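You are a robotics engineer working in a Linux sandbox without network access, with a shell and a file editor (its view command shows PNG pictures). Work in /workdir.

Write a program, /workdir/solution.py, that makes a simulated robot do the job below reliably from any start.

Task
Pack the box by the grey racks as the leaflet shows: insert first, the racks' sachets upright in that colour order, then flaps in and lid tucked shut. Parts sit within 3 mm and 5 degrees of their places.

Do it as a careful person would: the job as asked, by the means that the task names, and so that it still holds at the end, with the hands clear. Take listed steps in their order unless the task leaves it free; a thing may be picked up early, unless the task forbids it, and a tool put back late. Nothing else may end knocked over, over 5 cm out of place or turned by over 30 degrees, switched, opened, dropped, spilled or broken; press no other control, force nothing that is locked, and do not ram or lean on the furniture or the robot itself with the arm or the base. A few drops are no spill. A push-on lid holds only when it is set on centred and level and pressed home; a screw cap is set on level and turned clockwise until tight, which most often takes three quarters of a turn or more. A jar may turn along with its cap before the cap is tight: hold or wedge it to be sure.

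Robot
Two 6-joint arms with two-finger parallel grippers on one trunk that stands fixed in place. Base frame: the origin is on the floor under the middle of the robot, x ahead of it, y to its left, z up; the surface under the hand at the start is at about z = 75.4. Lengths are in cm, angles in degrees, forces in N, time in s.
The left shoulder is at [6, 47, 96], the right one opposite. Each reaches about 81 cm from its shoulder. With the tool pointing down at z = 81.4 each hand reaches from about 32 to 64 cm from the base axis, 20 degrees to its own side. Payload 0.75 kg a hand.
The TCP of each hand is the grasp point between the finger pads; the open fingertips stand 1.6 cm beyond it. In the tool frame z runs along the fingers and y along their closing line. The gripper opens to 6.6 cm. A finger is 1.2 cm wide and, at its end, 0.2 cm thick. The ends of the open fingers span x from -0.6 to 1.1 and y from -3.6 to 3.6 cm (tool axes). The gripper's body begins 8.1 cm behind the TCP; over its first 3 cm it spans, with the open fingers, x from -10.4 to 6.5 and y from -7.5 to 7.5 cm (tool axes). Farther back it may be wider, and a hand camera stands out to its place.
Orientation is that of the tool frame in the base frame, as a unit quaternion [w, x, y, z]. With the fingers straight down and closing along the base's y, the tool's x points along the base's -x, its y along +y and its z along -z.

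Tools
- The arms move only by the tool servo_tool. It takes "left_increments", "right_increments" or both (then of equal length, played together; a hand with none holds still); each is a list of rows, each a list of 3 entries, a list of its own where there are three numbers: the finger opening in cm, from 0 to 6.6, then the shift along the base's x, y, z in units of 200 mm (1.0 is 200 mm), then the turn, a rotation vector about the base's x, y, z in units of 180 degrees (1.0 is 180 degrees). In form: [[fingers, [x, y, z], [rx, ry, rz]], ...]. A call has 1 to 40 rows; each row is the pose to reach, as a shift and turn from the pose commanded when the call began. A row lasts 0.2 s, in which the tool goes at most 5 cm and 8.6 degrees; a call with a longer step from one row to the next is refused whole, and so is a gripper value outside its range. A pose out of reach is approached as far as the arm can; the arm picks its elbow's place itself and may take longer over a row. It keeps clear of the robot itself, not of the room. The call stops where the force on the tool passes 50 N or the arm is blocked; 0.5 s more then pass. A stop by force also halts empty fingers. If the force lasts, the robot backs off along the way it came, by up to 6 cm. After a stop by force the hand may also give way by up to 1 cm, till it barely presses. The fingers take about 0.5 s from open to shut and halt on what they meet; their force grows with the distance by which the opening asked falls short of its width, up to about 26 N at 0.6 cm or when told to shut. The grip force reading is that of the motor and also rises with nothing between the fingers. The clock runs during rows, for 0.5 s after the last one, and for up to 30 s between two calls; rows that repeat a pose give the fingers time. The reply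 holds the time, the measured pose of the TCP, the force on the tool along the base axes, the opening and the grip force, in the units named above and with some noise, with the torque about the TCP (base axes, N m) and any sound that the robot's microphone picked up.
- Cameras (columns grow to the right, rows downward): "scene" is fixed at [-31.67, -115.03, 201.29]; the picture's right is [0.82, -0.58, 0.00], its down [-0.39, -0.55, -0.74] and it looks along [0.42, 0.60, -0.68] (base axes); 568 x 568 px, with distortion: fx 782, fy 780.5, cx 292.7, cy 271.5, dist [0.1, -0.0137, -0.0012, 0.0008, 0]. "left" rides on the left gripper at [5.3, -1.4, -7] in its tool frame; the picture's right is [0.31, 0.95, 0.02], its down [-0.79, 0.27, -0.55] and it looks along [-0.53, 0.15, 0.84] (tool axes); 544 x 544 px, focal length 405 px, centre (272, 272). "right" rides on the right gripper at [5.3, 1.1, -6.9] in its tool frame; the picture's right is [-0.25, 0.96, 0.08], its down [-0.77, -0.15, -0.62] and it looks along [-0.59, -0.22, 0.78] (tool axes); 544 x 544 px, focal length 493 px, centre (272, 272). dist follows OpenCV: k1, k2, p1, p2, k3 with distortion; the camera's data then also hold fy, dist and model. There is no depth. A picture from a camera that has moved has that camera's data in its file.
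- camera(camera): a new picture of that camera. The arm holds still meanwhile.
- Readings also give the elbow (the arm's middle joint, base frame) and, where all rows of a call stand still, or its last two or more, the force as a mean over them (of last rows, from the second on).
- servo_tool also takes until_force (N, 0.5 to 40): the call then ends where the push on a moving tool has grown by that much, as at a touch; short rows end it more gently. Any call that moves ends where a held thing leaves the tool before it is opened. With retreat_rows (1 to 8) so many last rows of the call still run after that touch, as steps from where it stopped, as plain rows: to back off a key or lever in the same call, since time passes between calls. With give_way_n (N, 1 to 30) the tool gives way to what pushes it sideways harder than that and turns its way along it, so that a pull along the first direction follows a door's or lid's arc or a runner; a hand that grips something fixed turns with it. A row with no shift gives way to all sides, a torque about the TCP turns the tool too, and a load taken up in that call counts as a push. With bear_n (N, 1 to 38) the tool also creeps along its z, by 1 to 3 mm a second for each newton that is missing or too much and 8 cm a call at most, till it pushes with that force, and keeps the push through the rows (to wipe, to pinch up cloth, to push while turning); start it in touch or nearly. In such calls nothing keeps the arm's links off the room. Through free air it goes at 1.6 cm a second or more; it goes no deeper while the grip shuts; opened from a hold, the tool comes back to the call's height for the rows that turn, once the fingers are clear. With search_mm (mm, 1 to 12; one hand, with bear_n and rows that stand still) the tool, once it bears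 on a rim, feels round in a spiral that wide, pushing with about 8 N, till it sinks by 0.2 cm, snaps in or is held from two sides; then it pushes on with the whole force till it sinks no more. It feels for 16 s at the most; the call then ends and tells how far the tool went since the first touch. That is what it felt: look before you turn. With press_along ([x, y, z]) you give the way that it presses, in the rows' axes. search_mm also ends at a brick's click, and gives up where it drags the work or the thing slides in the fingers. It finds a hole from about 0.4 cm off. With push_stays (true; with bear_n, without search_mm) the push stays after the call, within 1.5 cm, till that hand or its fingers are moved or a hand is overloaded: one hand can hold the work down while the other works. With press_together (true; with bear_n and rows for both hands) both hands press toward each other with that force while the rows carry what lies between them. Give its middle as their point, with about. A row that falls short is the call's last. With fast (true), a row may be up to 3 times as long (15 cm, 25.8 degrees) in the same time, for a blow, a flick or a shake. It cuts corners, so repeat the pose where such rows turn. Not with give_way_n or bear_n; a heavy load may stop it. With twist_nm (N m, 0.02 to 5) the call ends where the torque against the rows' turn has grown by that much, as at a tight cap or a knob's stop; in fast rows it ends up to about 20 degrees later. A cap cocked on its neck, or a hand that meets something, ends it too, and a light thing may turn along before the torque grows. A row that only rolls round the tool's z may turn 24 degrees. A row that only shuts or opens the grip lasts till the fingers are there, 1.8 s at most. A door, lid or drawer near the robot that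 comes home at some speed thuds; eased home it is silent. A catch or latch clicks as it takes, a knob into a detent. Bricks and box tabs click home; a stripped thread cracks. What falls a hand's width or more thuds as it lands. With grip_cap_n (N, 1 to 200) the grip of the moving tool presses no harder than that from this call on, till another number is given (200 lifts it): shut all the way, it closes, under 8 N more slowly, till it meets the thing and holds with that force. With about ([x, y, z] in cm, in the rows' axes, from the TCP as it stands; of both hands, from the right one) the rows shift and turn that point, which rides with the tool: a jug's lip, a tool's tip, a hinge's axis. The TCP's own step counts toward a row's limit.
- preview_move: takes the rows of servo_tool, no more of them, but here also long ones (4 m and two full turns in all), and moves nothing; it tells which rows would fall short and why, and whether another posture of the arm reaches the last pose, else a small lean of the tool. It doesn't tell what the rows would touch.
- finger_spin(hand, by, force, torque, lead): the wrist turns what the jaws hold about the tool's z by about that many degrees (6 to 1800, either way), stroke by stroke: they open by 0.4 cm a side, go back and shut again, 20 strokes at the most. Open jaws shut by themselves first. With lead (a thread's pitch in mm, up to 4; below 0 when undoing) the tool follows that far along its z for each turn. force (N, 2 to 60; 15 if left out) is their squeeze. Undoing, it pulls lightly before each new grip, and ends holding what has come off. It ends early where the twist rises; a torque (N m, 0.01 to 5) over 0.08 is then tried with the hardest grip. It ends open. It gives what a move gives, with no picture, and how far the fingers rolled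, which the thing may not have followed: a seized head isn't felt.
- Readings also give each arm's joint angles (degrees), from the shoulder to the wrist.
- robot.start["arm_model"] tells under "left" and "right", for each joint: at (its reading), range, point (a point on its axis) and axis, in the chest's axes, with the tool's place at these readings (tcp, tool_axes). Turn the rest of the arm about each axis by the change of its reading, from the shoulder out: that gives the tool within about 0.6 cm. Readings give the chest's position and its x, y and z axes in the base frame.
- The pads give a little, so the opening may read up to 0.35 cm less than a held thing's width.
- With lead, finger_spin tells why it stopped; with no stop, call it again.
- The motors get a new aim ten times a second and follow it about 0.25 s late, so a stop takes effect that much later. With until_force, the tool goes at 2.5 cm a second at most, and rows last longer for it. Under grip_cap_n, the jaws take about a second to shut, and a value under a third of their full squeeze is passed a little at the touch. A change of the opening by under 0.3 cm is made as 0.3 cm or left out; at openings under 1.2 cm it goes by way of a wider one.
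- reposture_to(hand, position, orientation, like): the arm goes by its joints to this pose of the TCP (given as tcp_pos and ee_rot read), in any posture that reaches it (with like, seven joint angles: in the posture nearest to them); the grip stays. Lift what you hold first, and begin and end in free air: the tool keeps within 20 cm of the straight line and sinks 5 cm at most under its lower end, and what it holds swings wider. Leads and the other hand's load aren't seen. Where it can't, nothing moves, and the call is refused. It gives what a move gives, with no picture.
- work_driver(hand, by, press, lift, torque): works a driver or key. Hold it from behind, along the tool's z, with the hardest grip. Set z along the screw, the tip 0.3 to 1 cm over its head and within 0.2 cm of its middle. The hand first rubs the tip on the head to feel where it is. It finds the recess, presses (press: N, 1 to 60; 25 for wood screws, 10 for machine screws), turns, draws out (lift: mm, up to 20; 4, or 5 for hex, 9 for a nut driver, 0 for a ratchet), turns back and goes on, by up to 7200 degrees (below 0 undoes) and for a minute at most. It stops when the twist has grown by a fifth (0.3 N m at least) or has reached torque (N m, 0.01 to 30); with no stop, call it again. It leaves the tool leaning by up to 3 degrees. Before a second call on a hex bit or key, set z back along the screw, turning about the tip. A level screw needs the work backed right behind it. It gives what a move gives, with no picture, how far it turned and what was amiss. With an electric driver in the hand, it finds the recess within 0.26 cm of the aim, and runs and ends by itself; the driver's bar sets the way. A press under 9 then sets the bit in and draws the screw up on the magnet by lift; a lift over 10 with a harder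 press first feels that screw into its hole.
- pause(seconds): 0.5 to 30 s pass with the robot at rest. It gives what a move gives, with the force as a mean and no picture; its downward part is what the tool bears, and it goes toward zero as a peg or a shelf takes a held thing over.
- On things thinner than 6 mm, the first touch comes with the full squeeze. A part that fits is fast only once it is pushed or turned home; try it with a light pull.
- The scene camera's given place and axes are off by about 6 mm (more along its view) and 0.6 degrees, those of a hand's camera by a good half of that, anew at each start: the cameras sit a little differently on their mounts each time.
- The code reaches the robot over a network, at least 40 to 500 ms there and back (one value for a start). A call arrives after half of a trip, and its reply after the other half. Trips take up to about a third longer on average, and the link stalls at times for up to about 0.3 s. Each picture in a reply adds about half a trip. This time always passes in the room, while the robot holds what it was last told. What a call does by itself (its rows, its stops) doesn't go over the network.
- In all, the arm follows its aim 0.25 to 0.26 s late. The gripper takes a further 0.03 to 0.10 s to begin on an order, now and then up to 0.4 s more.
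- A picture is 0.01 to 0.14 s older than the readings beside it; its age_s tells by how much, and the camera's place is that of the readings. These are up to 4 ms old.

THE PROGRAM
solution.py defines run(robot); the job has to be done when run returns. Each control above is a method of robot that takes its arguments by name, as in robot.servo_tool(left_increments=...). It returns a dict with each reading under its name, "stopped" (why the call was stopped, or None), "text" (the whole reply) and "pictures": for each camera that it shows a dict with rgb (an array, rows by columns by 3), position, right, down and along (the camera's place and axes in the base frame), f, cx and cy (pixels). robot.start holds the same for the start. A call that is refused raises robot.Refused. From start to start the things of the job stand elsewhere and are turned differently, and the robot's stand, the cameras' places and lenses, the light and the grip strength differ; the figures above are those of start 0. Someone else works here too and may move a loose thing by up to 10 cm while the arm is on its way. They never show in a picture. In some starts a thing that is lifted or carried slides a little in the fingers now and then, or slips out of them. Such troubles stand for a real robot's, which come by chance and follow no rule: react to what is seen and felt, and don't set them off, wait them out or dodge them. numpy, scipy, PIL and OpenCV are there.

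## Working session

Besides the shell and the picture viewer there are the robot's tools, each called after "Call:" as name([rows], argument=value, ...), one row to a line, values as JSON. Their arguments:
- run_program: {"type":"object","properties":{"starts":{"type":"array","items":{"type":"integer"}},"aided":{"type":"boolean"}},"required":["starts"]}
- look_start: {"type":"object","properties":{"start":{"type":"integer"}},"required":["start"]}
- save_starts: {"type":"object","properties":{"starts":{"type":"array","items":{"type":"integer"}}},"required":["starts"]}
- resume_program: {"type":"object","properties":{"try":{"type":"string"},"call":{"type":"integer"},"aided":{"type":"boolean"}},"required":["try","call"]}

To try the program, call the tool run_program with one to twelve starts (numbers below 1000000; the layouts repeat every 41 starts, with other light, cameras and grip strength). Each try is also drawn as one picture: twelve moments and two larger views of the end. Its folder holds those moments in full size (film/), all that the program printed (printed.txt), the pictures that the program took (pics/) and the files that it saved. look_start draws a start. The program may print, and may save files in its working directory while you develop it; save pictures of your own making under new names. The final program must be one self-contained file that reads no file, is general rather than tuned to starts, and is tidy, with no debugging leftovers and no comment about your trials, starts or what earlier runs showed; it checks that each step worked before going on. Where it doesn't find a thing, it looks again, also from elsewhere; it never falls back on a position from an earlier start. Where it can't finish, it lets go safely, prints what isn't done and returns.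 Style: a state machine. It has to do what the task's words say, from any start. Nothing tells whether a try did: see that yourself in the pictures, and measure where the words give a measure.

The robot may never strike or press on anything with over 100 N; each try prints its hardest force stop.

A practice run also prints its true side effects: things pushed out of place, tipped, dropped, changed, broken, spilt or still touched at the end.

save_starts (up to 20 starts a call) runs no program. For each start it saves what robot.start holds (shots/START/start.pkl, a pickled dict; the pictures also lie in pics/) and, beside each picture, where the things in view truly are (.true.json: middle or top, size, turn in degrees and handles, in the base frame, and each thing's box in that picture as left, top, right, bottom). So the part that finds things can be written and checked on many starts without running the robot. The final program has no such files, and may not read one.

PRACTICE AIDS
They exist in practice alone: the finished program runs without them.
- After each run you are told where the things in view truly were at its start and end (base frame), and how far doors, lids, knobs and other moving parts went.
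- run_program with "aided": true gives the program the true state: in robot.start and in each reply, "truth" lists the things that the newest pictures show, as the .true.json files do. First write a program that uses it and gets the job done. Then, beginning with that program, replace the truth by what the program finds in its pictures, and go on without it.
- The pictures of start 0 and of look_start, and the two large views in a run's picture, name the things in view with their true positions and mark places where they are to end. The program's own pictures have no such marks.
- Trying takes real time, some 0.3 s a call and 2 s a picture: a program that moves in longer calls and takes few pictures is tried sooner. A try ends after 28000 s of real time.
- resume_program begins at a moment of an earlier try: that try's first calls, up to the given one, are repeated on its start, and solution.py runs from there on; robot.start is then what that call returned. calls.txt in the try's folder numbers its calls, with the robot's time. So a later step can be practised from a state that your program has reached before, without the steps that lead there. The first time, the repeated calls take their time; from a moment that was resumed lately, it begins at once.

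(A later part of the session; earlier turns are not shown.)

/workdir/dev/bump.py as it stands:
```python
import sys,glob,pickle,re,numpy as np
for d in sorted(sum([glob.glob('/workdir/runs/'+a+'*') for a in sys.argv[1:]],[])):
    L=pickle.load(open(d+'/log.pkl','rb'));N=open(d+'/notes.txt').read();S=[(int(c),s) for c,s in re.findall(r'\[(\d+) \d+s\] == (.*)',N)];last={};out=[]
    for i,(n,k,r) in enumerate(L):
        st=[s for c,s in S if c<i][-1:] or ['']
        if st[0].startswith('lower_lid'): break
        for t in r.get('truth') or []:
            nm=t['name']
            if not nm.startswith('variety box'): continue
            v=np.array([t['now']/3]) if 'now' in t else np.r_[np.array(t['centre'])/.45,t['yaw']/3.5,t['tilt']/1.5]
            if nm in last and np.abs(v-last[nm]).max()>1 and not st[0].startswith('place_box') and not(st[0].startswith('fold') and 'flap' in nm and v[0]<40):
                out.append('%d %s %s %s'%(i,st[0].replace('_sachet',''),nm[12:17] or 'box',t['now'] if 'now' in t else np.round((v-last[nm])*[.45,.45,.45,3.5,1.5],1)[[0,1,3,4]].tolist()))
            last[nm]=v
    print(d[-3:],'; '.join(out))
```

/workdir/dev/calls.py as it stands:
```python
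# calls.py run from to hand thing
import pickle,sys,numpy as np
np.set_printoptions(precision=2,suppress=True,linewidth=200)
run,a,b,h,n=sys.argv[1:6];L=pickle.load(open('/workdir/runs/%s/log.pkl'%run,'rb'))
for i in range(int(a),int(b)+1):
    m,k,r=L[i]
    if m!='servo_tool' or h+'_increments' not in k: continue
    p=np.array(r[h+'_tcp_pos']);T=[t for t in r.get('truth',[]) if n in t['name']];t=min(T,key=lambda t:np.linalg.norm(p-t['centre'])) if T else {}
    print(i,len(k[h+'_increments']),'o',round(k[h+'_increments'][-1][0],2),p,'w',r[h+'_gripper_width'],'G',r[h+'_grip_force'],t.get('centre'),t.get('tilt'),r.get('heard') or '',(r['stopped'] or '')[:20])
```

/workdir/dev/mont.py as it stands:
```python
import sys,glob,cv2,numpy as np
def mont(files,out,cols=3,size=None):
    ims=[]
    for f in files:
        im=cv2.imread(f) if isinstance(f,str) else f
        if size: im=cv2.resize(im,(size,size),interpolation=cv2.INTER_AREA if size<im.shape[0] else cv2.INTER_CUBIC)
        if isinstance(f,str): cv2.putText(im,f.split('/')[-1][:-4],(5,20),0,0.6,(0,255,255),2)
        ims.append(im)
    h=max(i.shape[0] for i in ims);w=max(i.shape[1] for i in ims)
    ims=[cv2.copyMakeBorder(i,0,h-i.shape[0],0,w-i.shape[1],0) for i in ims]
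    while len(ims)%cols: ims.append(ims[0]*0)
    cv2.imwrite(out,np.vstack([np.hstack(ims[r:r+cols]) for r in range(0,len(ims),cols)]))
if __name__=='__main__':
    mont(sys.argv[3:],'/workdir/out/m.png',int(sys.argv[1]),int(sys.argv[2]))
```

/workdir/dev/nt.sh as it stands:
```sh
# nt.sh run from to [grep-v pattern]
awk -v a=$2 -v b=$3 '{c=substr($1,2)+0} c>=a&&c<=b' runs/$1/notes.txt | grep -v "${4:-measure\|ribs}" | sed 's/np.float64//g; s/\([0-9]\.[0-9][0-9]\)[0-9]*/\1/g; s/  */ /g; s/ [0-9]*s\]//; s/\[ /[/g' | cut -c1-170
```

```bash
cd /workdir && grep -n "==" runs/062_start233/notes.txt | tail -14; tail -60 runs/062_start233/notes.txt | cut -c1-220; python3 dev/bump.py 062 2>&1 | tail -50
```

```text
388:[381 735s] == aim_sachet 9 right
400:[388 748s] == set_sachet 9 right
408:[393 758s] == release_sachet 9 right
410:[397 765s] == check_sachet 9 right
419:[402 773s] == place_box 9 right
420:[402 773s] == check_flaps
424:[405 783s] == fold_flaps
432:[414 820s] == check_flaps
438:[418 828s] == lower_lid
455:[433 879s] == check_lid
461:[438 891s] == press_lid
464:[441 900s] == check_lid
470:[446 908s] == finish
471:[448 915s] == done
[399 768s]   ribs 0.91 32 [-0.01 -0.13  0.   -0.   -0.    0.08]
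[401 773s]   measure box right 0.75 299 [-0.07 -0.03 -0.02 -0.25  0.05  0.21] -> [36.08  4.06 10.97] z 75.33 k 0.965
[402 773s]   measure box left FAIL -> [36.08  4.06 10.97] z 75.33 k 0.965
[402 773s]   measure box left 0.90 165 [-0.05 -0.03 -0.01  0.11 -0.12 -0.  ] -> [36.05  4.04 10.99] z 75.33 k 0.965
[402 773s]   ENDS [np.float64(-0.009655172413793128), np.float64(-0.03862068965517243)] B [0.37 0.41]
[402 773s]   TOP 9 [-0.03  0.59] q [0.17 0.41] true [-0.05  0.13  3.21  8.29] ins [-0.07 -0.24]
[402 773s] == place_box 9 right
[402 773s] == check_flaps
[405 783s]   measure box left FAIL -> [36.05  4.04 10.99] z 75.33 k 0.965
[405 783s]   measure box left 0.83 221 [-0.05  0.04  0.01  0.05  0.09 -0.14] -> [36.05  4.05 10.95] z 75.33 k 0.965
[405 783s]   SACHETS 0(0.05 0.03 nan) 1(0.02 0.04 -1) 2(-0.04 -0.04 0) 3(-0.09 -0.12 -7) 4(0.04 0.17 5) 5(0.06 -0.03 nan) 6(0.11 -0.13 -6) 7(-0.12 -0.08 nan) 8(-0.13 0.04 7) 9(-0.05 0.13 8) ins [-0.12 -0.08  1.51]
[405 783s] == fold_flaps
[410 806s]   TELL l [-2.52  8.57  5.96] lid 133.90 b 38.00 w 0.00 G 18.70 lean 15 [36.2, 3.7, 78.2] -79.00 0  flaps 119.60 127.70
[411 810s] TEXT heard: thud
[411 810s]   TELL r [-2.99 -5.32  6.95] lid 134.00 b 38.00 w 0.00 G 13.20 lean -122 [36.1, 3.8, 78.2] -79.00 0 thud flaps 114.70 -0.00
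[412 814s] TEXT heard: thud
[412 814s]   TELL l [-2.6   5.73  6.88] lid 134.00 b 38.00 w 0.00 G 19.30 lean 15 [36.2, 3.9, 78.2] -79.00 0 thud flaps -0.00 -0.00
[413 817s]   TELL l [-2.65  9.4  13.26] lid 134.00 b 38.00 w 0.00 G 19.80 lean 15 [36.2, 3.9, 78.2] -79.00 0  flaps 39.80 -0.00
[414 820s]   TELL r [-3.11 -8.34 12.94] lid 134.00 b 38.00 w 0.00 G 13.50 lean -123 [36.2, 3.9, 78.2] -79.00 0  flaps 39.80 36.10
[414 820s] == check_flaps
[417 828s]   measure box left FAIL -> [36.05  4.05 10.95] z 75.33 k 0.965
[417 828s]   measure box left 0.77 221 [ 0.06 -0.24  0.07 -0.1   0.05 -0.25] -> [36.06  4.01 10.91] z 75.33 k 0.965
[417 828s]   SACHETS 0(0.03 -0.07 nan) 1(-0.00 -0.05 0) 2(-0.04 -0.04 0) 3(-0.09 -0.12 -7) 4(0.02 0.07 6) 5(0.06 -0.03 nan) 6(-0.01 -0.21 -7) 7(-0.12 -0.08 nan) 8(-0.13 0.04 6) 9(-0.15 0.15 9) ins [-0.12 -0.08  1.51]
[418 828s]   flaps 1 0.77
[418 828s]   flaps -1 0.78
[418 828s] == lower_lid
[422 847s] TEXT heard: thud
[422 847s]   TELL r [-3.06 -5.33  6.94] lid 134.00 b 38.00 w 0.00 G 15.20 lean -122 [36.2, 3.9, 78.2] -79.00 0 thud flaps 39.80 -0.00
[423 852s]   TELL l [-1.22  6.27  8.68] lid 133.70 b 38.00 w 6.55 G 0.10 lean 27 [36.2, 3.9, 78.2] -79.00 0  flaps 39.80 -0.00
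[424 854s] TEXT heard: thud
[424 854s]   TELL l [-1.28  6.21  6.94] lid 133.70 b 38.00 w 6.55 G 0.10 lean 28 [36.2, 3.9, 78.2] -79.00 0 thud flaps 0.00 -0.00
[425 856s]   TELL l [-1.2   6.17  7.05] lid 133.70 b 38.00 w 5.76 G 0.10 lean 34 [36.2, 3.9, 78.2] -79.00 0  flaps 6.80 -0.00
[426 858s]   TELL l [-1.27  6.05  7.  ] lid 133.70 b 38.00 w 4.97 G 0.00 lean 37 [36.2, 3.9, 78.2] -79.00 0  flaps 1.00 -0.00
[427 860s] TEXT heard: thud
[427 860s]   TELL l [-1.21  6.15  6.98] lid 133.60 b 38.00 w 4.00 G 0.10 lean 36 [36.2, 3.9, 78.2] -79.00 0 thud flaps 1.50 -0.00
[428 862s] TEXT heard: thud
[428 862s]   TELL l [-1.12  5.95  6.93] lid 133.60 b 38.00 w 3.96 G 0.00 lean 36 [36.2, 3.9, 78.2] -80.00 0 thud flaps -0.00 -0.00
[429 868s]   TELL r [-1.97 -3.83 12.74] lid 133.50 b 38.00 w 0.00 G 15.60 lean -120 [36.2, 3.9, 78.2] -80.00 0  flaps -0.00 35.40
[430 871s]   TELL l [-1.56 10.03  8.25] lid 133.50 b 38.00 w 4.00 G 0.10 lean 36 [36.2, 4.0, 78.2] -80.00 0  flaps 33.00 35.40
[431 874s]   TELL l [-1.75 17.01 14.28] lid 133.50 b 38.00 w 4.00 G 0.10 lean 5 [36.2, 4.0, 78.2] -80.00 0  flaps 33.00 35.40
[432 877s]   TELL r [-1.99 -4.29  7.96] lid 133.50 b 38.00 w 0.00 G 15.10 lean -121 [36.2, 4.0, 78.2] -80.00 0  flaps 33.00 35.40
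[433 879s]   TELL r [-1.92 -4.01 13.94] lid 133.50 b 38.00 w 0.00 G 15.10 lean -121 [36.2, 4.0, 78.2] -80.00 0  flaps 33.00 35.40
[433 879s] == check_lid
[436 887s]   measure box right 0.81 170 [ 0.21 -0.17 -0.02  0.21  0.04 -0.39] -> [36.3   3.87 10.54] z 75.33 k 0.965
[438 891s]   measure box right 0.90 148 [-0.09  0.02 -0.03  0.    0.08 -0.  ] -> [36.23  3.89 10.54] z 75.33 k 0.965
[438 891s]   lid 0 0.59 out 0.36
[438 891s]   TRUE lid 133.50 b 38.00
[438 891s]   SACHETS 0(0.05 0.01 nan) 1(0.02 -0.07 0) 2(-0.09 -0.04 nan) 3(-0.02 -0.14 -8) 4(0.01 0.07 6) 5(0.08 -0.03 nan) 6(0.13 -0.23 -7) 7(-0.06 -0.08 nan) 8(-0.06 0.04 6) 9(-0.05 0.15 9) ins [-0.12 -0.08  1.51]
[438 891s] == press_lid
[440 898s]   TELL r [-4.04 -2.25  6.37] lid 133.50 b 38.00 w 1.98 G 0.10 lean -0 [36.2, 4.0, 78.2] -80.00 0  flaps 33.00 35.40
[441 900s]   TELL r [-3.95 -2.31 11.1 ] lid 133.50 b 38.00 w 1.98 G 0.10 lean -0 [36.2, 4.0, 78.2] -80.00 0  flaps 33.00 35.40
[441 900s] == check_lid
[444 904s]   measure box right 0.80 170 [ 0.04  0.03 -0.01  0.27  0.04  0.02] -> [36.29  3.88 10.56] z 75.32 k 0.965
[446 908s]   measure box right 0.90 146 [-0.08  0.   -0.03 -0.02  0.06  0.1 ] -> [36.23  3.88 10.66] z 75.32 k 0.965
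[446 908s]   lid 0 0.60 out 0.34
[446 908s]   TRUE lid 133.50 b 38.00
[446 908s]   SACHETS 0(0.05 0.01 nan) 1(0.02 -0.07 0) 2(-0.09 -0.04 nan) 3(-0.02 -0.14 -8) 4(0.01 0.07 6) 5(0.08 -0.03 nan) 6(0.13 -0.23 -7) 7(-0.06 -0.08 nan) 8(-0.06 0.04 6) 9(-0.05 0.15 9) ins [-0.12 -0.08  1.51]
[446 908s] == finish
[448 915s] == done
[448 915s] real 1410.85 cpu 31.82
229 381 release 9 right box [-0.1, -0.5, 1.0, 0.0]
230 107 release 0 left left  125.6
231 116 release 0 left left  127.4; 364 release 8 left right 131.1; 411 fold_flaps box [0.1, -0.5, 0.0, 0.0]; 412 fold_flaps box [0.4, 0.5, 0.0, 0.0]
232 
233 69 set_insert box [0.2, -1.1, -5.0, 0.0]; 73 set_insert left  136.9; 77 set_insert left  150.0; 78 set_insert box [-0.4, 1.2, 3.0, 0.0]; 78 set_insert left  142.6; 78 set_insert lid 133.6; 79 set_insert left  133.7; 362 release 8 right right 127.7
234 
235 69 set_insert box [-0.3, -0.7, 0.0, 0.0]
236 
237 
238 129 retake 0 left box [-0.1, 0.2, 1.0, 3.0]; 130 retake 0 left box [-0.2, 0.2, -1.0, -3.0]; 145 release 0 left left  122.3
239 79 set_insert box [-0.5, 0.5, 0.0, 0.0]; 114 set 0 right left  125.8
240 103 release 0 left left  122.8; 383 set 9 left right 123.1
```

```bash
cd /workdir && cat src/50_plan.py; cat dev/rec.py
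```

```text
# ---------------------------------------------------------------- keeping clear
# What moves is a set of balls (x, y, z, radius); what stands is a list of rounded blocks.

FINGER_BALLS = np.array([[0.27, 0.2, 1.2, 0.5], [0.1, 0.5, 0, 0.9], [0, 0.9, -1.8, 1.5], [0, 1.5, -4.5, 2.2]])
BODY_BALLS = np.array([[0, 5.5, -9.5, 2.4], [0, -5.5, -9.5, 2.4], [0, 2, -9.3, 2.8], [0, -2, -9.3, 2.8],
                       [5.8, 0, -8.2, 2.9], [0, 0, -13.5, 4], [0, 0, -19, 4.5], [-5, 0, -12, 2.8], [-8.2, 0, -10.8, 3.1]])
PITCHES = range(20, 60, 5)
TUCK_OPENING, TUCK_AIM = 4.6, -4.72


def block(T, low, high, radius=0.0):
    return inv(T @ shift(*np.add(low, high) / 2)), np.subtract(high, low) / 2, radius


def placed(T, balls):
    return np.column_stack([apply(T, balls[:, :3]), balls[:, 3]])


def balls_at(points, radius=0.0):
    return np.insert(points, 3, radius, axis=1)


def hand_balls(opening):
    fingers = FINGER_BALLS + [0, opening / 2, 0, 0]
    return np.vstack([BODY_BALLS, fingers, fingers * [1, -1, 1, 1]])


def clearance(balls, blocks):
    """The least distance from the balls to the blocks; leading axes of balls stand for separate cases."""
    least = np.full(balls.shape[:-2], np.inf)
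    for to_block, half, radius in blocks:
        out = np.abs(apply(to_block, balls[..., :3])) - half
        distance = norm(np.maximum(out, 0)) + np.minimum(out.max(-1), 0) - radius
        least = np.minimum(least, (distance - balls[..., 3]).min(-1))
    return least


def lack(value, wanted):
    return np.maximum(wanted - value, 0) ** 2


def scaled(T, scale):
    return moved(T, (scale - 1) * T[:3, 3])


def tips_at(T, yaw, pitch, depth=0.0):
    """The tool pose that puts the middle of the fingertips this far below T's origin."""
    return T @ shift(z=-depth) @ pointing(yaw, pitch) @ shift(*-FINGERTIPS)


def finger_depth(thickness, pitch):
    """How deep the middle of the fingertips lies below the level at which a finger has grown so thick."""
    return (thickness - 0.23) / 0.43 * np.cos(np.radians(pitch + 11.5)) - 0.49 * np.sin(np.radians(pitch))


def between(A, B, step=1.5):
    by, turn = gap(A, B)
    count = int(max(norm(by) / step, norm(turn) / (5 * step))) + 1
    return [moved(A, part * by, part * turn) for part in np.arange(1, count + 1) / count]


def along(poses, step=1.5):
    return [T for A, B in zip(poses, poses[1:]) for T in between(A, B, step)]


def lid_block(box, scale, angle=LID_OPEN):
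    return block(box @ scaled(lid_pose(angle), scale), scale * np.array([-11.8, -7, -0.8]), scale * np.array([0, 7, 0.1]))


def box_balls(scale):
    rim = np.vstack([lattice([-BOX_X, BOX_X], np.linspace(-7, 7, 7), 2), lattice(np.linspace(-4, 4.5, 5), [-7, 7], 2),
                     lattice(np.linspace(-4, 4.5, 5), [-8.2, 8.2], 8.7)])
    lid = apply(lid_pose(LID_OPEN), lattice([-4, -7, -10.2], np.linspace(-7, 7, 5), 0))
    return balls_at(scale * np.vstack([rim, lid]))


def box_grip(box, scale, hand, filled, above=0.0):
    """The tool pose that pinches the box's front wall, or a flap if sachets leave no room behind the wall."""
    if filled:
        flap = box @ shift(0, SIDE[hand] * BOX_Y * scale, BOX_Z * scale) @ rot_x(SIDE[hand] * (90 - FLAP_OPEN))
        return tips_at(flap, 0, 25, -1 - above)
    return tips_at(box @ shift(-5.15 * scale, SIDE[hand], BOX_Z * scale), -90 * SIDE[hand], 20, 2 - above)


class Closing:
    """The tool poses for closing a box. Places are nominal and in the box's axes."""

    RIGHT_TURN = rot_x(25) @ pointing(-15, 35)
    FLANK = (1.2, -1.15, -0.55)

    def __init__(self, box, scale):
        self.box, self.scale = box, scale
        self.line = np.clip(3 - box[1, 3], -1, 3)    # along which the two hands work against each other

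    def touch(self, place, turn, point):
        """The tool pose with this turn that puts a point of the tool at the place."""
        return self.box @ shift(*self.scale * np.array(place)) @ turn @ inv(shift(*point))

    def straddle(self, hand, place, opening, lean, pitch):
        """One finger behind the other, the near one at the place, the hand leaning toward the robot."""
        turn = rot_y(-lean) @ pointing(-90 * SIDE[hand], pitch)
        return self.touch(place, turn, (0.76, -SIDE[hand] * opening / 2, 1.6))

    def flap(self, hand, y, z):
        """Shut fingertips by the flap on the hand's own side."""
        if hand == "left":
            return self.straddle(hand, (-2.6, y + np.clip(z - 7.1, 0, 0.7), z), 0, 15, 30)
        return self.touch((-3, -y, z), self.RIGHT_TURN, (0.76, 0, 1.6))

    def flap_sweep(self, hand):
        return [self.flap(hand, y, z) for y, z in ((7.8, 7.4), (7.1, 8.0), (6.3, 7.8), (5.8, 7.2), (5.7, 6.4))]

    def hook(self, angle, radius=7.0, y=6.9):
        """The open left hand, its far finger behind the side edge of the lid at this angle."""
        turn = pointing(-90 - np.clip(yaw_of(self.box) - 5, 0, 20), 42)
        return self.touch(apply(lid_pose(angle), [-radius, y, 0]), turn, (0, 3.3, -1))

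    def drawing(self, opening, lean, z=6.7, y=5.8):
        """The left hand's near finger on its flap and the far one behind the lid."""
        return self.straddle("left", (-1.4, y, z), opening, lean, 20)

    def over_lid(self, y, z):
        return self.touch((-1.5, -y, z), self.RIGHT_TURN, FINGERTIPS)

    def astride(self, x, z, lean, opening=TUCK_OPENING, aside=0.0):
        """The right hand's near finger before the tuck flap and the far one over the lid."""
        return self.straddle("right", (x, self.line - 1.2 - aside, z), opening, lean, 38)

    def backstop(self, yaw, behind, aside=0.0, above=0.0):
        """The left hand's shut fingers, their flank by the lid's hinge."""
        return self.touch(LID_HINGE + (behind, self.line + aside, above), pointing(yaw, 40), self.FLANK)

    def extremes(self):
        return {"left": [self.hook(127), self.backstop(-95, 2)],
                "right": [self.flap("right", 10, 11), self.astride(-7.4, 13, 9), self.astride(-4.8, 6.6, 0)]}


class Planner:
    """Chooses where the box should stand, how it gets there and how steeply each part is held."""

    SLIDE_COST = 6

    def __init__(self, scene):
        self.arms, self.scale, self.leaflet = scene.rig.arms, scene.world.scale, scene.leaflet_block()
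        self.solid, self.standing = (scene.part_blocks(headroom) + [self.leaflet] for headroom in (0, 9))
        self.front = min(scene.where(rack)[0, 3] for rack in scene.racks.values()) - 2.5
        self.filled = any(sachet.status == "packed" for sachet in scene.sachets)

    def strain(self, hand, poses, blocks):
        """How badly these tool poses lack reach or room."""
        reach = min(self.arms[hand].slack_in_reach(T) for T in poses)
        room = clearance(np.vstack([placed(T, BODY_BALLS) for T in poses]), blocks)
        return 3 * lack(reach, 2.3) + 100 * lack(reach, 0.5) + 2 * lack(room, 2.0)

    def pitch_for(self, hand, source, target, box):
        """The best pitch for taking a part from source to target, and its cost."""
        blocks = [self.leaflet, lid_block(box, self.scale)]
        costs = [self.strain(hand, [tips_at(T, 0, pitch, depth) for T in (source, target) for depth in (1, -9)], blocks)
                 + ((pitch - 20) / 18) ** 2 for pitch in PITCHES]
        return PITCHES[np.argmin(costs)], min(costs)

    def backstop_yaw(self, box):
        """The more the fingers come from behind, the less the box can wedge them upward."""
        closing, best = Closing(box, self.scale), min(-108, -90 - yaw_of(box))
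        return min(np.arange(best, -65, 4), key=lambda yaw: ((yaw - best) / 40) ** 2
                   + self.strain("left", [closing.backstop(yaw, 4)], [self.leaflet]))

    def slide(self, box, goal, hands):
        """The hand and the poses by which the box is best slid to the goal, and the cost."""
        by, turn = gap(box, goal)
        outline, options = box_balls(self.scale), []
        wanted = min(1.5, clearance(placed(box, outline), self.solid))
        for x, y, part in itertools.product((0.5, 0, 1), (0.5, 0, 1), (0.5, 0, 1)):
            route = [box, moved(box, by * [x, y, 0], part * turn), goal]
            way = along(route, 2)
            room = clearance(np.array([placed(T, outline) for T in way]), self.solid).min()
            options.append((3 * lack(room, wanted) + 100 * lack(room, wanted - 1.3) + 0.02 * len(way), route, way))
            if room >= wanted:
                break
        cost, route, way = min(options, key=lambda option: option[0])
        grips = {hand: [box_grip(T, self.scale, hand, self.filled) for T in [box @ shift(z=5)] + way] for hand in hands}
        strain, _, hand = min((self.strain(hand, grips[hand], [self.leaflet]), -SIDE[hand] * box[1, 3], hand) for hand in hands)
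        return hand, route[1:], cost + strain

    def work_cost(self, box, stages):
        """How awkward the work is with the box here. Later stages cost at most what sliding it once more does.

        Each stage lists moves (hand, source, target in the box); closing the box follows as the last."""
        costs = [[self.pitch_for(hand, source, box @ target, box)[1] for hand, source, target in moves] for moves in stages]
        closing = sum(self.strain(hand, poses, [self.leaflet]) for hand, poses in Closing(box, self.scale).extremes().items())
        now, *later = [max(each) + 0.1 * sum(each) for each in costs] + [0.5 * closing]
        return now + np.minimum(later, self.SLIDE_COST + 3).sum()

    def standing_cost(self, outlines):
        room = clearance(outlines, self.standing)
        return (2 * lack(room, 1.8) + 100 * lack(room, 0.5) + 0.2 * lack(clearance(outlines, [self.leaflet]), 4)
                + 0.5 * lack(outlines[..., 0].min(-1), self.front))

    def candidates(self, box, moves):
        """Poses for the box that have room and seem within reach, the likeliest first, each with its cost so far."""
        tools = [(hand, tips_at(target, 0, 35, -9)) for hand, _, target in moves]
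        tools = tools or [(hand, T) for hand, poses in Closing(np.eye(4), self.scale).extremes().items() for T in poses]
        spots, found = lattice(np.arange(28, 58), np.arange(-16, 25), box[2, 3]), []
        for yaw in range(-60, 76, 5):
            cost = self.standing_cost(placed(rot_z(yaw), box_balls(self.scale)) + balls_at(spots)[:, None])
            cost += (yaw / 35) ** 2 + 0.03 * norm(spots - box[:3, 3])
            slacks = [self.arms[hand].slack(spots + apply(rot_z(yaw) @ T, self.arms[hand].wrist)) for hand, T in tools]
            guess = cost + 0.4 * lack(np.min(slacks, axis=0), 4.5)
            found += [(guess[i], cost[i], pose((0, 0, yaw), spots[i])) for i in np.argsort(guess)[[0, 1, 3, 6, 10, 16, 25]]]
        return [item[1:] for item in sorted(found, key=lambda item: item[0])[:70]]

    def place_for(self, box, stages, hands, gain):
        """The hand and the route that bring the box to a good place, or None if that doesn't gain so much."""
        least = min(self.standing_cost(placed(box, box_balls(self.scale))), 10) + (yaw_of(box) / 35) ** 2
        least, best = least + self.work_cost(box, stages) - gain, None
        for cost, goal in self.candidates(box, sum(stages, [])) if least > 0 else ():
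            if cost < least:
                cost += self.work_cost(goal, stages)
            if cost < least:
                hand, route, more = self.slide(box, goal, hands)
                if cost + more < least:
                    least, best = cost + more, (hand, route)
        return best


# ---- development recorder
import pickle as _pickle, traceback as _tb, time as _time
class _Rec:
    def __init__(s, robot):
        s._r = robot; s.start = robot.start; s.Refused = robot.Refused; s.log = [('start', {}, robot.start)]; s.lines = []; s.t = 0
    def __getattr__(s, name):
        def call(**kw):
            try: r = getattr(s._r, name)(**kw)
            except s.Refused as e:
                s.log.append((name, kw, {'refused': str(e)})); note('REFUSED', e); raise
            s.log.append((name, kw, r)); s.t = r.get('time_s', s.t)
            if r.get('stopped'): note('STOPPED', r['stopped'])
            odd = [l for l in r.get('text', '').split('\n') if not l.startswith(('left_', 'right_', 'time_s', 'chest', 'taken', 'left joints', 'right joints', 'truth'))]
            if odd: note('TEXT', *odd)
            return r
        return call
_REC = None
def note(*a):
    with np.printoptions(precision=2, suppress=True, linewidth=200):
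        _REC.lines.append('[%d %.0fs] ' % (len(_REC.log) - 1, _REC.t) + ' '.join('%.2f' % x if isinstance(x, float) else str(x) for x in a))
def true_things(name, r=None):
    r = r or next(r for _, _, r in _REC.log[::-1] if r.get('truth'))
    return [t for t in r.get('truth', []) if t['name'].endswith(name)]
_measure = World.measure
def _m(self, name, picture, *a, **k):
    f = _measure(self, name, picture, *a, **k)
    note('  measure', name, picture.hand, *((float(f.support), f.count, f.change) if f else ('FAIL',)), '->', self.x[self.part[name]], 'z', float(self.table), 'k %.3f' % self.scale)
    if f: mark(picture, f.pose, a[0])
    return f
World.measure = _m
import io as _io, base64 as _b64, zlib as _zl
_c = [[x, 0, z] for x, z in ((-SACHET_X, 0), (SACHET_X, 0), (SACHET_X, -5.9), (-SACHET_X, -5.9))]
_SACH = Shape([[_c[i], _c[(i + 1) % 4]] for i in range(4)], step=.3)
def mark(picture, T, shape=_SACH):
    r = next(r for _, k, r in _REC.log[::-1] if k.get('camera') == picture.hand)
    r.setdefault('marks', []).append(picture.outline(shape, T)[1])
def compare(job, name, T):
    rs = [r for _, _, r in _REC.log[::-1] if r.get('truth')]
    if not rs: return
    b = next(t for r in rs for t in true_things('variety box', r)); k = b['size'][0] / 14
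    B = pose((0, 0, b['yaw'] + 90), b['centre']) @ shift(z=-3.3 * k)
    mine = apply(inv(job.scene.box), T[:3, 3]); c = [apply(inv(B), t['centre']) for t in true_things(name, rs[0])]
    note('  CMP', name, 'mine', mine, 'true-mine', min(c, key=lambda c: norm(c - mine)) - mine if c else None)
def _last(name):
    return next((t for _, _, r in _REC.log[::-1] if r.get('truth') for t in true_things(name, r)), None)
def _true_box():
    b = _last('variety box')
    if b: k = b['size'][0] / 14; return pose((0, 0, b['yaw'] + 90), b['centre']) @ shift(z=-3.3 * k), k, b
def _true_sachets():
    B, k, b = _true_box(); out = {}; iy = apply(inv(B), _last('insert')['centre'])[1]
    for t in true_things('sachet'):
        c = apply(inv(B), t['corners']); m = apply(inv(B), t['centre']); i = int(round(4.5 - m[1] / RIB_PITCH / k))
        if 0 <= i < 10 and abs(m[0]) < 2 and m[2] >= out.get(i, [0] * 3)[2]:
            out[i] = m[0], m[1] - iy - (4.5 - i) * RIB_PITCH * k, m[2], np.degrees(np.arctan(np.linalg.lstsq(np.c_[c[:, [2, 0]], np.ones(4)], c[:, 1], rcond=None)[0][0])) if np.abs(c[:, 2] - m[2]).min() > 2.3 else np.nan
    return out
def sachets(job):
    if _true_box(): note('  SACHETS', ' '.join('%d(%.2f %.2f %.0f)' % (i, s[0], s[1], s[3]) for i, s in sorted(_true_sachets().items())), 'ins', apply(inv(_true_box()[0]), _last('insert')['centre']))
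def trace(job, tag):
    if not _true_box(): return
    b = _true_box()[2]; s = job.sachet; T = _true_sachets()
    if job.grip is not None: job._g = job.grip
    note('  TRACE', tag, 'ctl', difference(job.seat(s), job.world.hand(job.hand) @ job._g)[:3], 'roll %.0f' % np.degrees(job.world.hand(job.hand)[2, 1]), 'true', np.array(T.get(s.slot, ())), 'prev', np.array(T.get(s.slot - 1, [0] * 4))[[1, 3]], b['centre'], b['yaw'], b['tilt'])
def hang(job):
    if not _true_box(): return
    B, k, _ = _true_box(); M = inv(job.scene.box) @ job.held()
    a = min((apply(inv(B @ M), t['corners'] + [t['centre']]) for t in true_things('sachet')), key=lambda a: norm(a[4] + [0, 0, 3]))
    note('  HANG', a[4] + [0, 0, 2.95 * k], 'bot', a[a[:, 2] < -4.4, 1], 'top', a[a[:, 2] > -1.4, 1])
_TOP = Shape([[_c[0], _c[1]]], step=1.2)
def top_note(job, s, *q):
    t = _true_sachets().get(s.slot, [np.nan] * 4) if _true_box() else [np.nan] * 4
    note('  TOP', s.slot, np.array(s.offset), 'q', np.array(q), 'true', np.array(t), 'ins', job.scene.insert_in_box[:2, 3])
def tell(job, hand):
    if not _true_box(): return
    B, k, b = _true_box(); w = job.rig.arms[hand].width / 2; now = lambda n: (_last(n) or {}).get('now')
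    note('  TELL', hand[0], apply(inv(B) @ job.world.hand(hand), [.76, -SIDE[hand] * w, 1.6]) / k, 'lid', now('lid'), 'b', 100 - now('tuck flap'), 'w', 2 * w, 'G', _REC.log[-1][2][hand + '_grip_force'], 'lean %.0f' % np.degrees(SIDE[hand] * np.arctan2(*(inv(B) @ job.world.hand(hand))[[2, 0], 1] * [1, SIDE[hand]])), b['centre'], b['yaw'], b['tilt'], _REC.log[-1][2].get('heard') or '', 'flaps', now('left dust flap'), now('right dust flap'))
def truly(job):
    if _true_box(): note('  TRUE lid', _last('lid')['now'], 'b', 100 - _last('tuck flap')['now'])
def _safe(f):
    def g(*a, **k):
        try: f(*a, **k)
        except Exception as e: _REC.lines.append('[0 0s] DEVERR %s %r' % (f.__name__, e))
    return g
for _n in 'note mark compare sachets trace hang top_note tell truly'.split(): globals()[_n] = _safe(globals()[_n])
class _P(_pickle.Pickler):
    def persistent_id(s, o):
        if o is _REC: return '_REC'
        for n in ('EMPTY_BOX', 'OPEN_BOX', 'BOX_AND_LID', 'BOX_BODY', 'INSERT'):
            if o is globals()[n]: return n
        if isinstance(o, type) and globals().get(o.__name__) is o and o is not Rotation: return o.__name__
class _U(_pickle.Unpickler):
    def persistent_load(s, n): return globals()[n]
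_SNAPS = {}
def snapshot(job, state):
    f = _io.BytesIO(); _P(f).dump(job); _SNAPS[len(_REC.log) - 1] = (state, f.getvalue())
    if state != 'next_step': note('==', state, *([job.sachet.slot, job.sachet.hand] if job.sachet else []))
_RESUME = None
def _resume(robot):
    job = _U(_io.BytesIO(_zl.decompress(_b64.b64decode(_RESUME[1])))).load(); job.run(_RESUME[0])
_run = _resume if _RESUME else run
def run(robot):
    global _REC
    _REC = _Rec(robot); t0 = _time.time(); c0 = _time.process_time()
    try: _run(_REC)
    except BaseException:
        note(_tb.format_exc()); print(_tb.format_exc()[-300:])
    finally:
        note('real', _time.time() - t0, 'cpu', _time.process_time() - c0)
        if not getattr(robot, 'replay', False) is True:
            _pickle.dump(_REC.log, open('log.pkl', 'wb')); _pickle.dump(_SNAPS, open('snaps.pkl', 'wb')); open('notes.txt', 'w').write('\n'.join(_REC.lines) + '\n')
```

```bash
cd /workdir && sh dev/nt.sh 062_start233 50 90 | cut -c1-220; python3 dev/calls.py 062_start233 60 82 left insert | cut -c1-220
```

```text
[54 == take_insert
[56 search insert 0.82
[60 settle l 0 [0.19 0.05 0.13]
[61 settle l 0 [0.08 -0.01 0.13]
[62 settle l 1 [-0.1 0.03 -0.29]
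[63 settle l 2 [-0.07 -0.14 0.15]
[64 settle l 3 [0.08 0.1 0.14]
[65 width 5.44 5.42 pitch 25
[66 == set_insert
[68 TIGHT travel left 14.89
[70 settle l 0 [0.09 -0.06 0.21]
[71 held left 0.81 [0.12 0.12 0.02 0.03 -0.44 -0.07]
[72 held right 0.87 [0.08 -0. -0.04 -0.09 0.26 0.04]
[72 CMP insert mine [0.25 0.06 10.62] true-mine [-0.02 1.22 -0.01]
[73 settle l 0 [0.15 -0.11 0.07]
[74 held left 0.82 [-0.07 0.01 0.04 0.26 -0.47 -0.04]
[75 held right 0.89 [0.01 -0.01 0.01 -0.07 0.16 -0.13]
[75 CMP insert mine [0.09 -0.12 8.91] true-mine [-0.01 1.12 -0. ]
[77 settle l 0 [0.01 0.03 0.14]
[79 settle l 0 [0.11 0.18 -0.25]
[83 == check_insert
[85 insert in box 0.80 [0.14 -0.12 -0.01 0.01 -0.13 -0.39]
[85 CMP insert mine [0.13 -0.11 1.5 ] true-mine [-0.27 -0.06 0.01]
[85 == place_box
[85 == take_sachet 0 left
[88 sight 0.86 [-0.08 0. 0. 0. 0. 0. ]
[90 sight 0.50 [-0. 0.08 0. -0. -0. -0. ]
60 2 o 5.77 [48.67 23.06 80.37] w 5.72 G 0.2 [48.6, 22.8, 76.3] 0  
61 2 o 5.77 [48.58 22.99 78.82] w 5.72 G 0.1 [48.6, 22.8, 76.3] 0  
62 5 o 5.77 [48.41 23.03 78.39] w 5.69 G 0.1 [48.6, 22.8, 76.3] 0  
63 5 o 5.77 [48.44 22.85 78.83] w 5.72 G 0.1 [48.6, 22.8, 76.3] 0  
64 5 o 5.77 [48.58 23.09 78.83] w 5.72 G 0.1 [48.6, 22.9, 76.3] 0  
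65 3 o 0.0 [48.62 23.12 78.73] w 5.44 G 7.1 [48.6, 23.0, 76.3] 0  
66 9 o 0.0 [48.84 22.92 88.89] w 5.44 G 7.4 [48.9, 22.7, 86.6] 0  
69 16 o 0.0 [35.97  4.58 89.08] w 5.44 G 6.8 [35.9, 4.5, 86.6] 2  
70 3 o 0.0 [36.17  4.29 88.11] w 5.44 G 7.1 [36.0, 4.1, 85.6] 0  
73 3 o 0.0 [36.14  4.09 86.34] w 5.44 G 7.4 [36.0, 3.9, 83.9] 1  
76 2 o 0.0 [36.01  4.2  87.2 ] w 5.44 G 8.0 [35.9, 4.0, 84.8] 1  
77 3 o 0.0 [36.08  4.22 85.87] w 5.44 G 7.0 [36.0, 4.0, 83.4] 1  
78 6 o 0.0 [35.87  4.38 80.86] w 5.47 G 7.7 [35.6, 4.2, 78.9] 2  
79 3 o 0.0 [36.11  4.37 79.11] w 5.47 G 7.3 [35.8, 4.2, 77.1] 2  
80 3 o 5.77 [36.18  4.29 79.1 ] w 5.65 G 0.4 [35.9, 4.1, 76.5] 0  
81 3 o 5.77 [36.3   4.1  80.24] w 5.65 G 0.0 [35.9, 4.0, 76.5] 0  
82 3 o 6.6 [36.26  4.09 80.36] w 6.59 G 0.0 [35.9, 4.0, 76.5] 0  
```

```bash
cd /workdir && sh dev/nt.sh 062_start235 50 110 | cut -c1-200 | head -70; python3 dev/calls.py 062_start235 58 74 left insert | cut -c1-220
```

```text
[56 == take_insert
[58 search insert 0.80
[62 settle l 0 [-0.06 0.05 -0.11]
[63 settle l 0 [0.04 -0.02 0.16]
[64 settle l 1 [0.16 -0.17 0.09]
[65 width 5.71 5.67 pitch 25
[66 == set_insert
[69 == recover
[76 == place_box
[76 == check_insert
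[78 insert in box 0.27 [0.22 0.18 -0.03 0.02 -0.27 -0.15]
[78 CMP insert mine [0.21 0.18 1.48] true-mine [17.2 22.12 -0.13]
[78 == seek_insert
[81 search insert 0.48
[84 search insert 0.51
[87 search insert 0.41
[90 search insert 0.55
[93 search insert 0.56
[93 TROUBLE the insert can't be found
[93 == recover
[99 == place_box
[99 == check_insert
[101 insert in box 0.25 [0.18 0.17 -0. -0.13 -0.3 -0.18]
[101 CMP insert mine [0.18 0.17 1.51] true-mine [17.24 22.13 -0.16]
[101 == seek_insert
[104 search insert 0.47
[107 search insert 0.51
[110 search insert 0.36
59 10 o 6.02 [47.78 16.16 82.06] w 6.01 G 0.0 [50.6, 16.9, 76.2] 0  
61 7 o 6.02 [50.09 16.83 81.37] w 6.01 G 0.1 [50.6, 16.9, 76.2] 0  
62 3 o 6.02 [50.27 16.81 80.07] w 6.01 G 0.0 [50.6, 16.9, 76.2] 0  
63 2 o 6.02 [50.39 16.77 78.77] w 6.01 G 0.0 [50.6, 16.9, 76.2] 0  
64 5 o 6.02 [50.53 16.66 78.72] w 6.01 G 0.1 [50.7, 16.7, 76.2] 0  
65 3 o 0.0 [50.53 16.69 78.69] w 5.71 G 7.9 [50.7, 16.7, 76.2] 0  
66 9 o 0.0 [50.68 16.66 89.01] w 5.71 G 8.4 [50.8, 16.7, 86.5] 0  
69 19 o 0.0 [42.78  2.22 98.6 ] w 3.37 G 0.1 [57.2, 19.2, 76.2] 180  stopped in row 11 (l
70 3 o 3.37 [42.82  2.17 98.6 ] w 3.37 G 0.2 [57.2, 19.2, 76.2] 180  
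71 2 o 3.37 [42.82  2.17 98.6 ] w 3.37 G 0.1 [57.2, 19.2, 76.2] 180  
73 12 o 6.6 [ 24.8   23.61 105.04] w 6.57 G 0.0 [57.2, 19.2, 76.2] 180  
```

```bash
cd /workdir && awk -F'[][ ]' '$2>=66 && $2<=86' runs/062_start233/notes.txt | cut -c1-200; echo; awk -F'[][ ]' '$2>=50 && $2<=76' runs/062_start235/notes.txt | cut -c1-250; ls runs/062_start235 runs/062_start235/film; cat dev/show.py
```

```text
[66 136s] == set_insert
[68 142s]   measure box right 0.88 402 [-0.02 -0.03  0.04  0.25  0.16  0.32] -> [35.95  3.99 14.81] z 75.08 k 0.965
[68 142s]   TIGHT travel left 14.89
[70 148s]   settle l 0 [ 0.09 -0.06  0.21]
[71 148s]   held left 0.81 [ 0.12  0.12  0.02  0.03 -0.44 -0.07]
[71 148s]   measure box left 0.65 53 [ 0.02 -0.03 -0.01 -0.27  0.06  0.02] -> [35.98  4.   14.74] z 75.06 k 0.965
[72 148s]   held right 0.87 [ 0.08 -0.   -0.04 -0.09  0.26  0.04]
[72 148s]   measure box right FAIL -> [35.98  4.   14.74] z 75.06 k 0.965
[72 148s]   measure box right FAIL -> [35.98  4.   14.74] z 75.06 k 0.965
[72 148s]   CMP insert mine [ 0.25  0.06 10.62] true-mine [-0.02  1.22 -0.01]
[73 151s]   settle l 0 [ 0.15 -0.11  0.07]
[74 151s]   held left 0.82 [-0.07  0.01  0.04  0.26 -0.47 -0.04]
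[74 151s]   measure box left 0.60 29 [ 0.    0.01 -0.    0.15  0.01  0.  ] -> [35.97  4.   14.77] z 75.07 k 0.965
[75 151s]   held right 0.89 [ 0.01 -0.01  0.01 -0.07  0.16 -0.13]
[75 151s]   measure box right FAIL -> [35.97  4.   14.77] z 75.07 k 0.965
[75 151s]   measure box right FAIL -> [35.97  4.   14.77] z 75.07 k 0.965
[75 151s]   CMP insert mine [ 0.09 -0.12  8.91] true-mine [-0.01  1.12 -0.  ]
[77 156s]   settle l 0 [0.01 0.03 0.14]
[79 159s]   settle l 0 [ 0.11  0.18 -0.25]
[83 166s] == check_insert
[85 168s]   measure box left FAIL -> [35.97  4.   14.77] z 75.07 k 0.965
[85 168s]   measure box left 0.85 201 [ 0.13  0.19  0.03  0.24  0.11 -3.53] -> [36.06  4.14 11.41] z 75.09 k 0.965
[85 168s]   insert in box 0.80 [ 0.14 -0.12 -0.01  0.01 -0.13 -0.39]
[85 168s]   CMP insert mine [ 0.13 -0.11  1.5 ] true-mine [-0.27 -0.06  0.01]
[85 168s] == place_box
[85 168s] == take_sachet 0 left

[55 100s]   measure box right 0.86 442 [-0.17  0.04  0.06 -0.19 -0.15 -0.31] -> [39.83 -1.91 -0.24] z 74.94 k 1.008
[56 104s] == take_insert
[58 107s]   search insert 0.80
[58 107s]   measure insert left 0.84 564 [ 0.09  0.03  0.11  0.32 -0.07 -0.34] -> [50.74 16.93 16.25] z 75.03 k 1.008
[60 111s]   measure insert left 0.87 459 [ 0.04  0.01 -0.07  0.27 -0.15 -0.02] -> [50.71 16.96 16.32] z 74.94 k 1.010
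[62 115s]   settle l 0 [-0.06  0.05 -0.11]
[63 116s]   settle l 0 [ 0.04 -0.02  0.16]
[64 118s]   settle l 1 [ 0.16 -0.17  0.09]
[65 119s]   width 5.71 5.67 pitch 25
[66 122s] == set_insert
[68 126s]   measure box right 0.89 336 [ 0.16 -0.16  0.07 -0.12 -0.02 -0.33] -> [39.87 -2.03 -0.33] z 75.06 k 1.010
[69 130s] STOPPED stopped in row 11 (left hand): the held thing left the tool; the commanded pose is now the measured one
[69 130s] TEXT stopped in row 11 (left hand): the held thing left the tool; the commanded pose is now the measured one
[69 130s] TROUBLE the left hand was stopped: stopped in row 11 (left hand): the held thing left the tool; the commanded pose is now the measured one
[69 130s] == recover
[75 140s]   measure box right 0.85 409 [-0.29 -0.7   0.03 -0.16 -0.02  0.09] -> [39.6  -2.63 -0.18] z 75.04 k 1.010
[76 144s] == place_box
[76 144s] == check_insert
runs/062_start235:
calls.txt
film
film.png
log.pkl
notes.txt
pics
printed.txt
snaps.pkl
solution.py

runs/062_start235/film:
00_0s.png
01_19s.png
02_45s.png
03_68s.png
04_89s.png
05_113s.png
06_137s.png
07_174s.png
08_206s.png
09_245s.png
10_305s.png
11_348s.png
# show.py run cols size call... : hand pictures of the given calls, turned upright
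import sys,pickle,glob,cv2,numpy as np
sys.path.insert(0,'/workdir/dev')
from mont import mont
d=sorted(glob.glob('/workdir/runs/'+sys.argv[1]+'*'))[0]
L=pickle.load(open(d+'/log.pkl','rb'));ims=[]
for c in sys.argv[4:]:
    c=int(c)
    while not L[c][2].get('pictures'): c+=1
    for n,p in L[c][2]['pictures'].items():
        im=np.ascontiguousarray(np.asarray(p['rgb'],np.uint8)[...,::-1])
        for j,m in enumerate(L[c][2].get('marks',[])):
            for u in m: cv2.circle(im,tuple(np.rint(u*8).astype(int).tolist()),7,[(0,255,0),(255,255,0),(255,0,255)][j%3],-1,cv2.LINE_AA,3)
        if n!='scene': im=np.ascontiguousarray(im[::-1,::-1])
        cv2.putText(im,f'{c} {n}',(5,25),0,0.8,(0,255,255),2);ims.append(im)
mont(ims,'/workdir/out/m.png',int(sys.argv[2]),int(sys.argv[3]))
```

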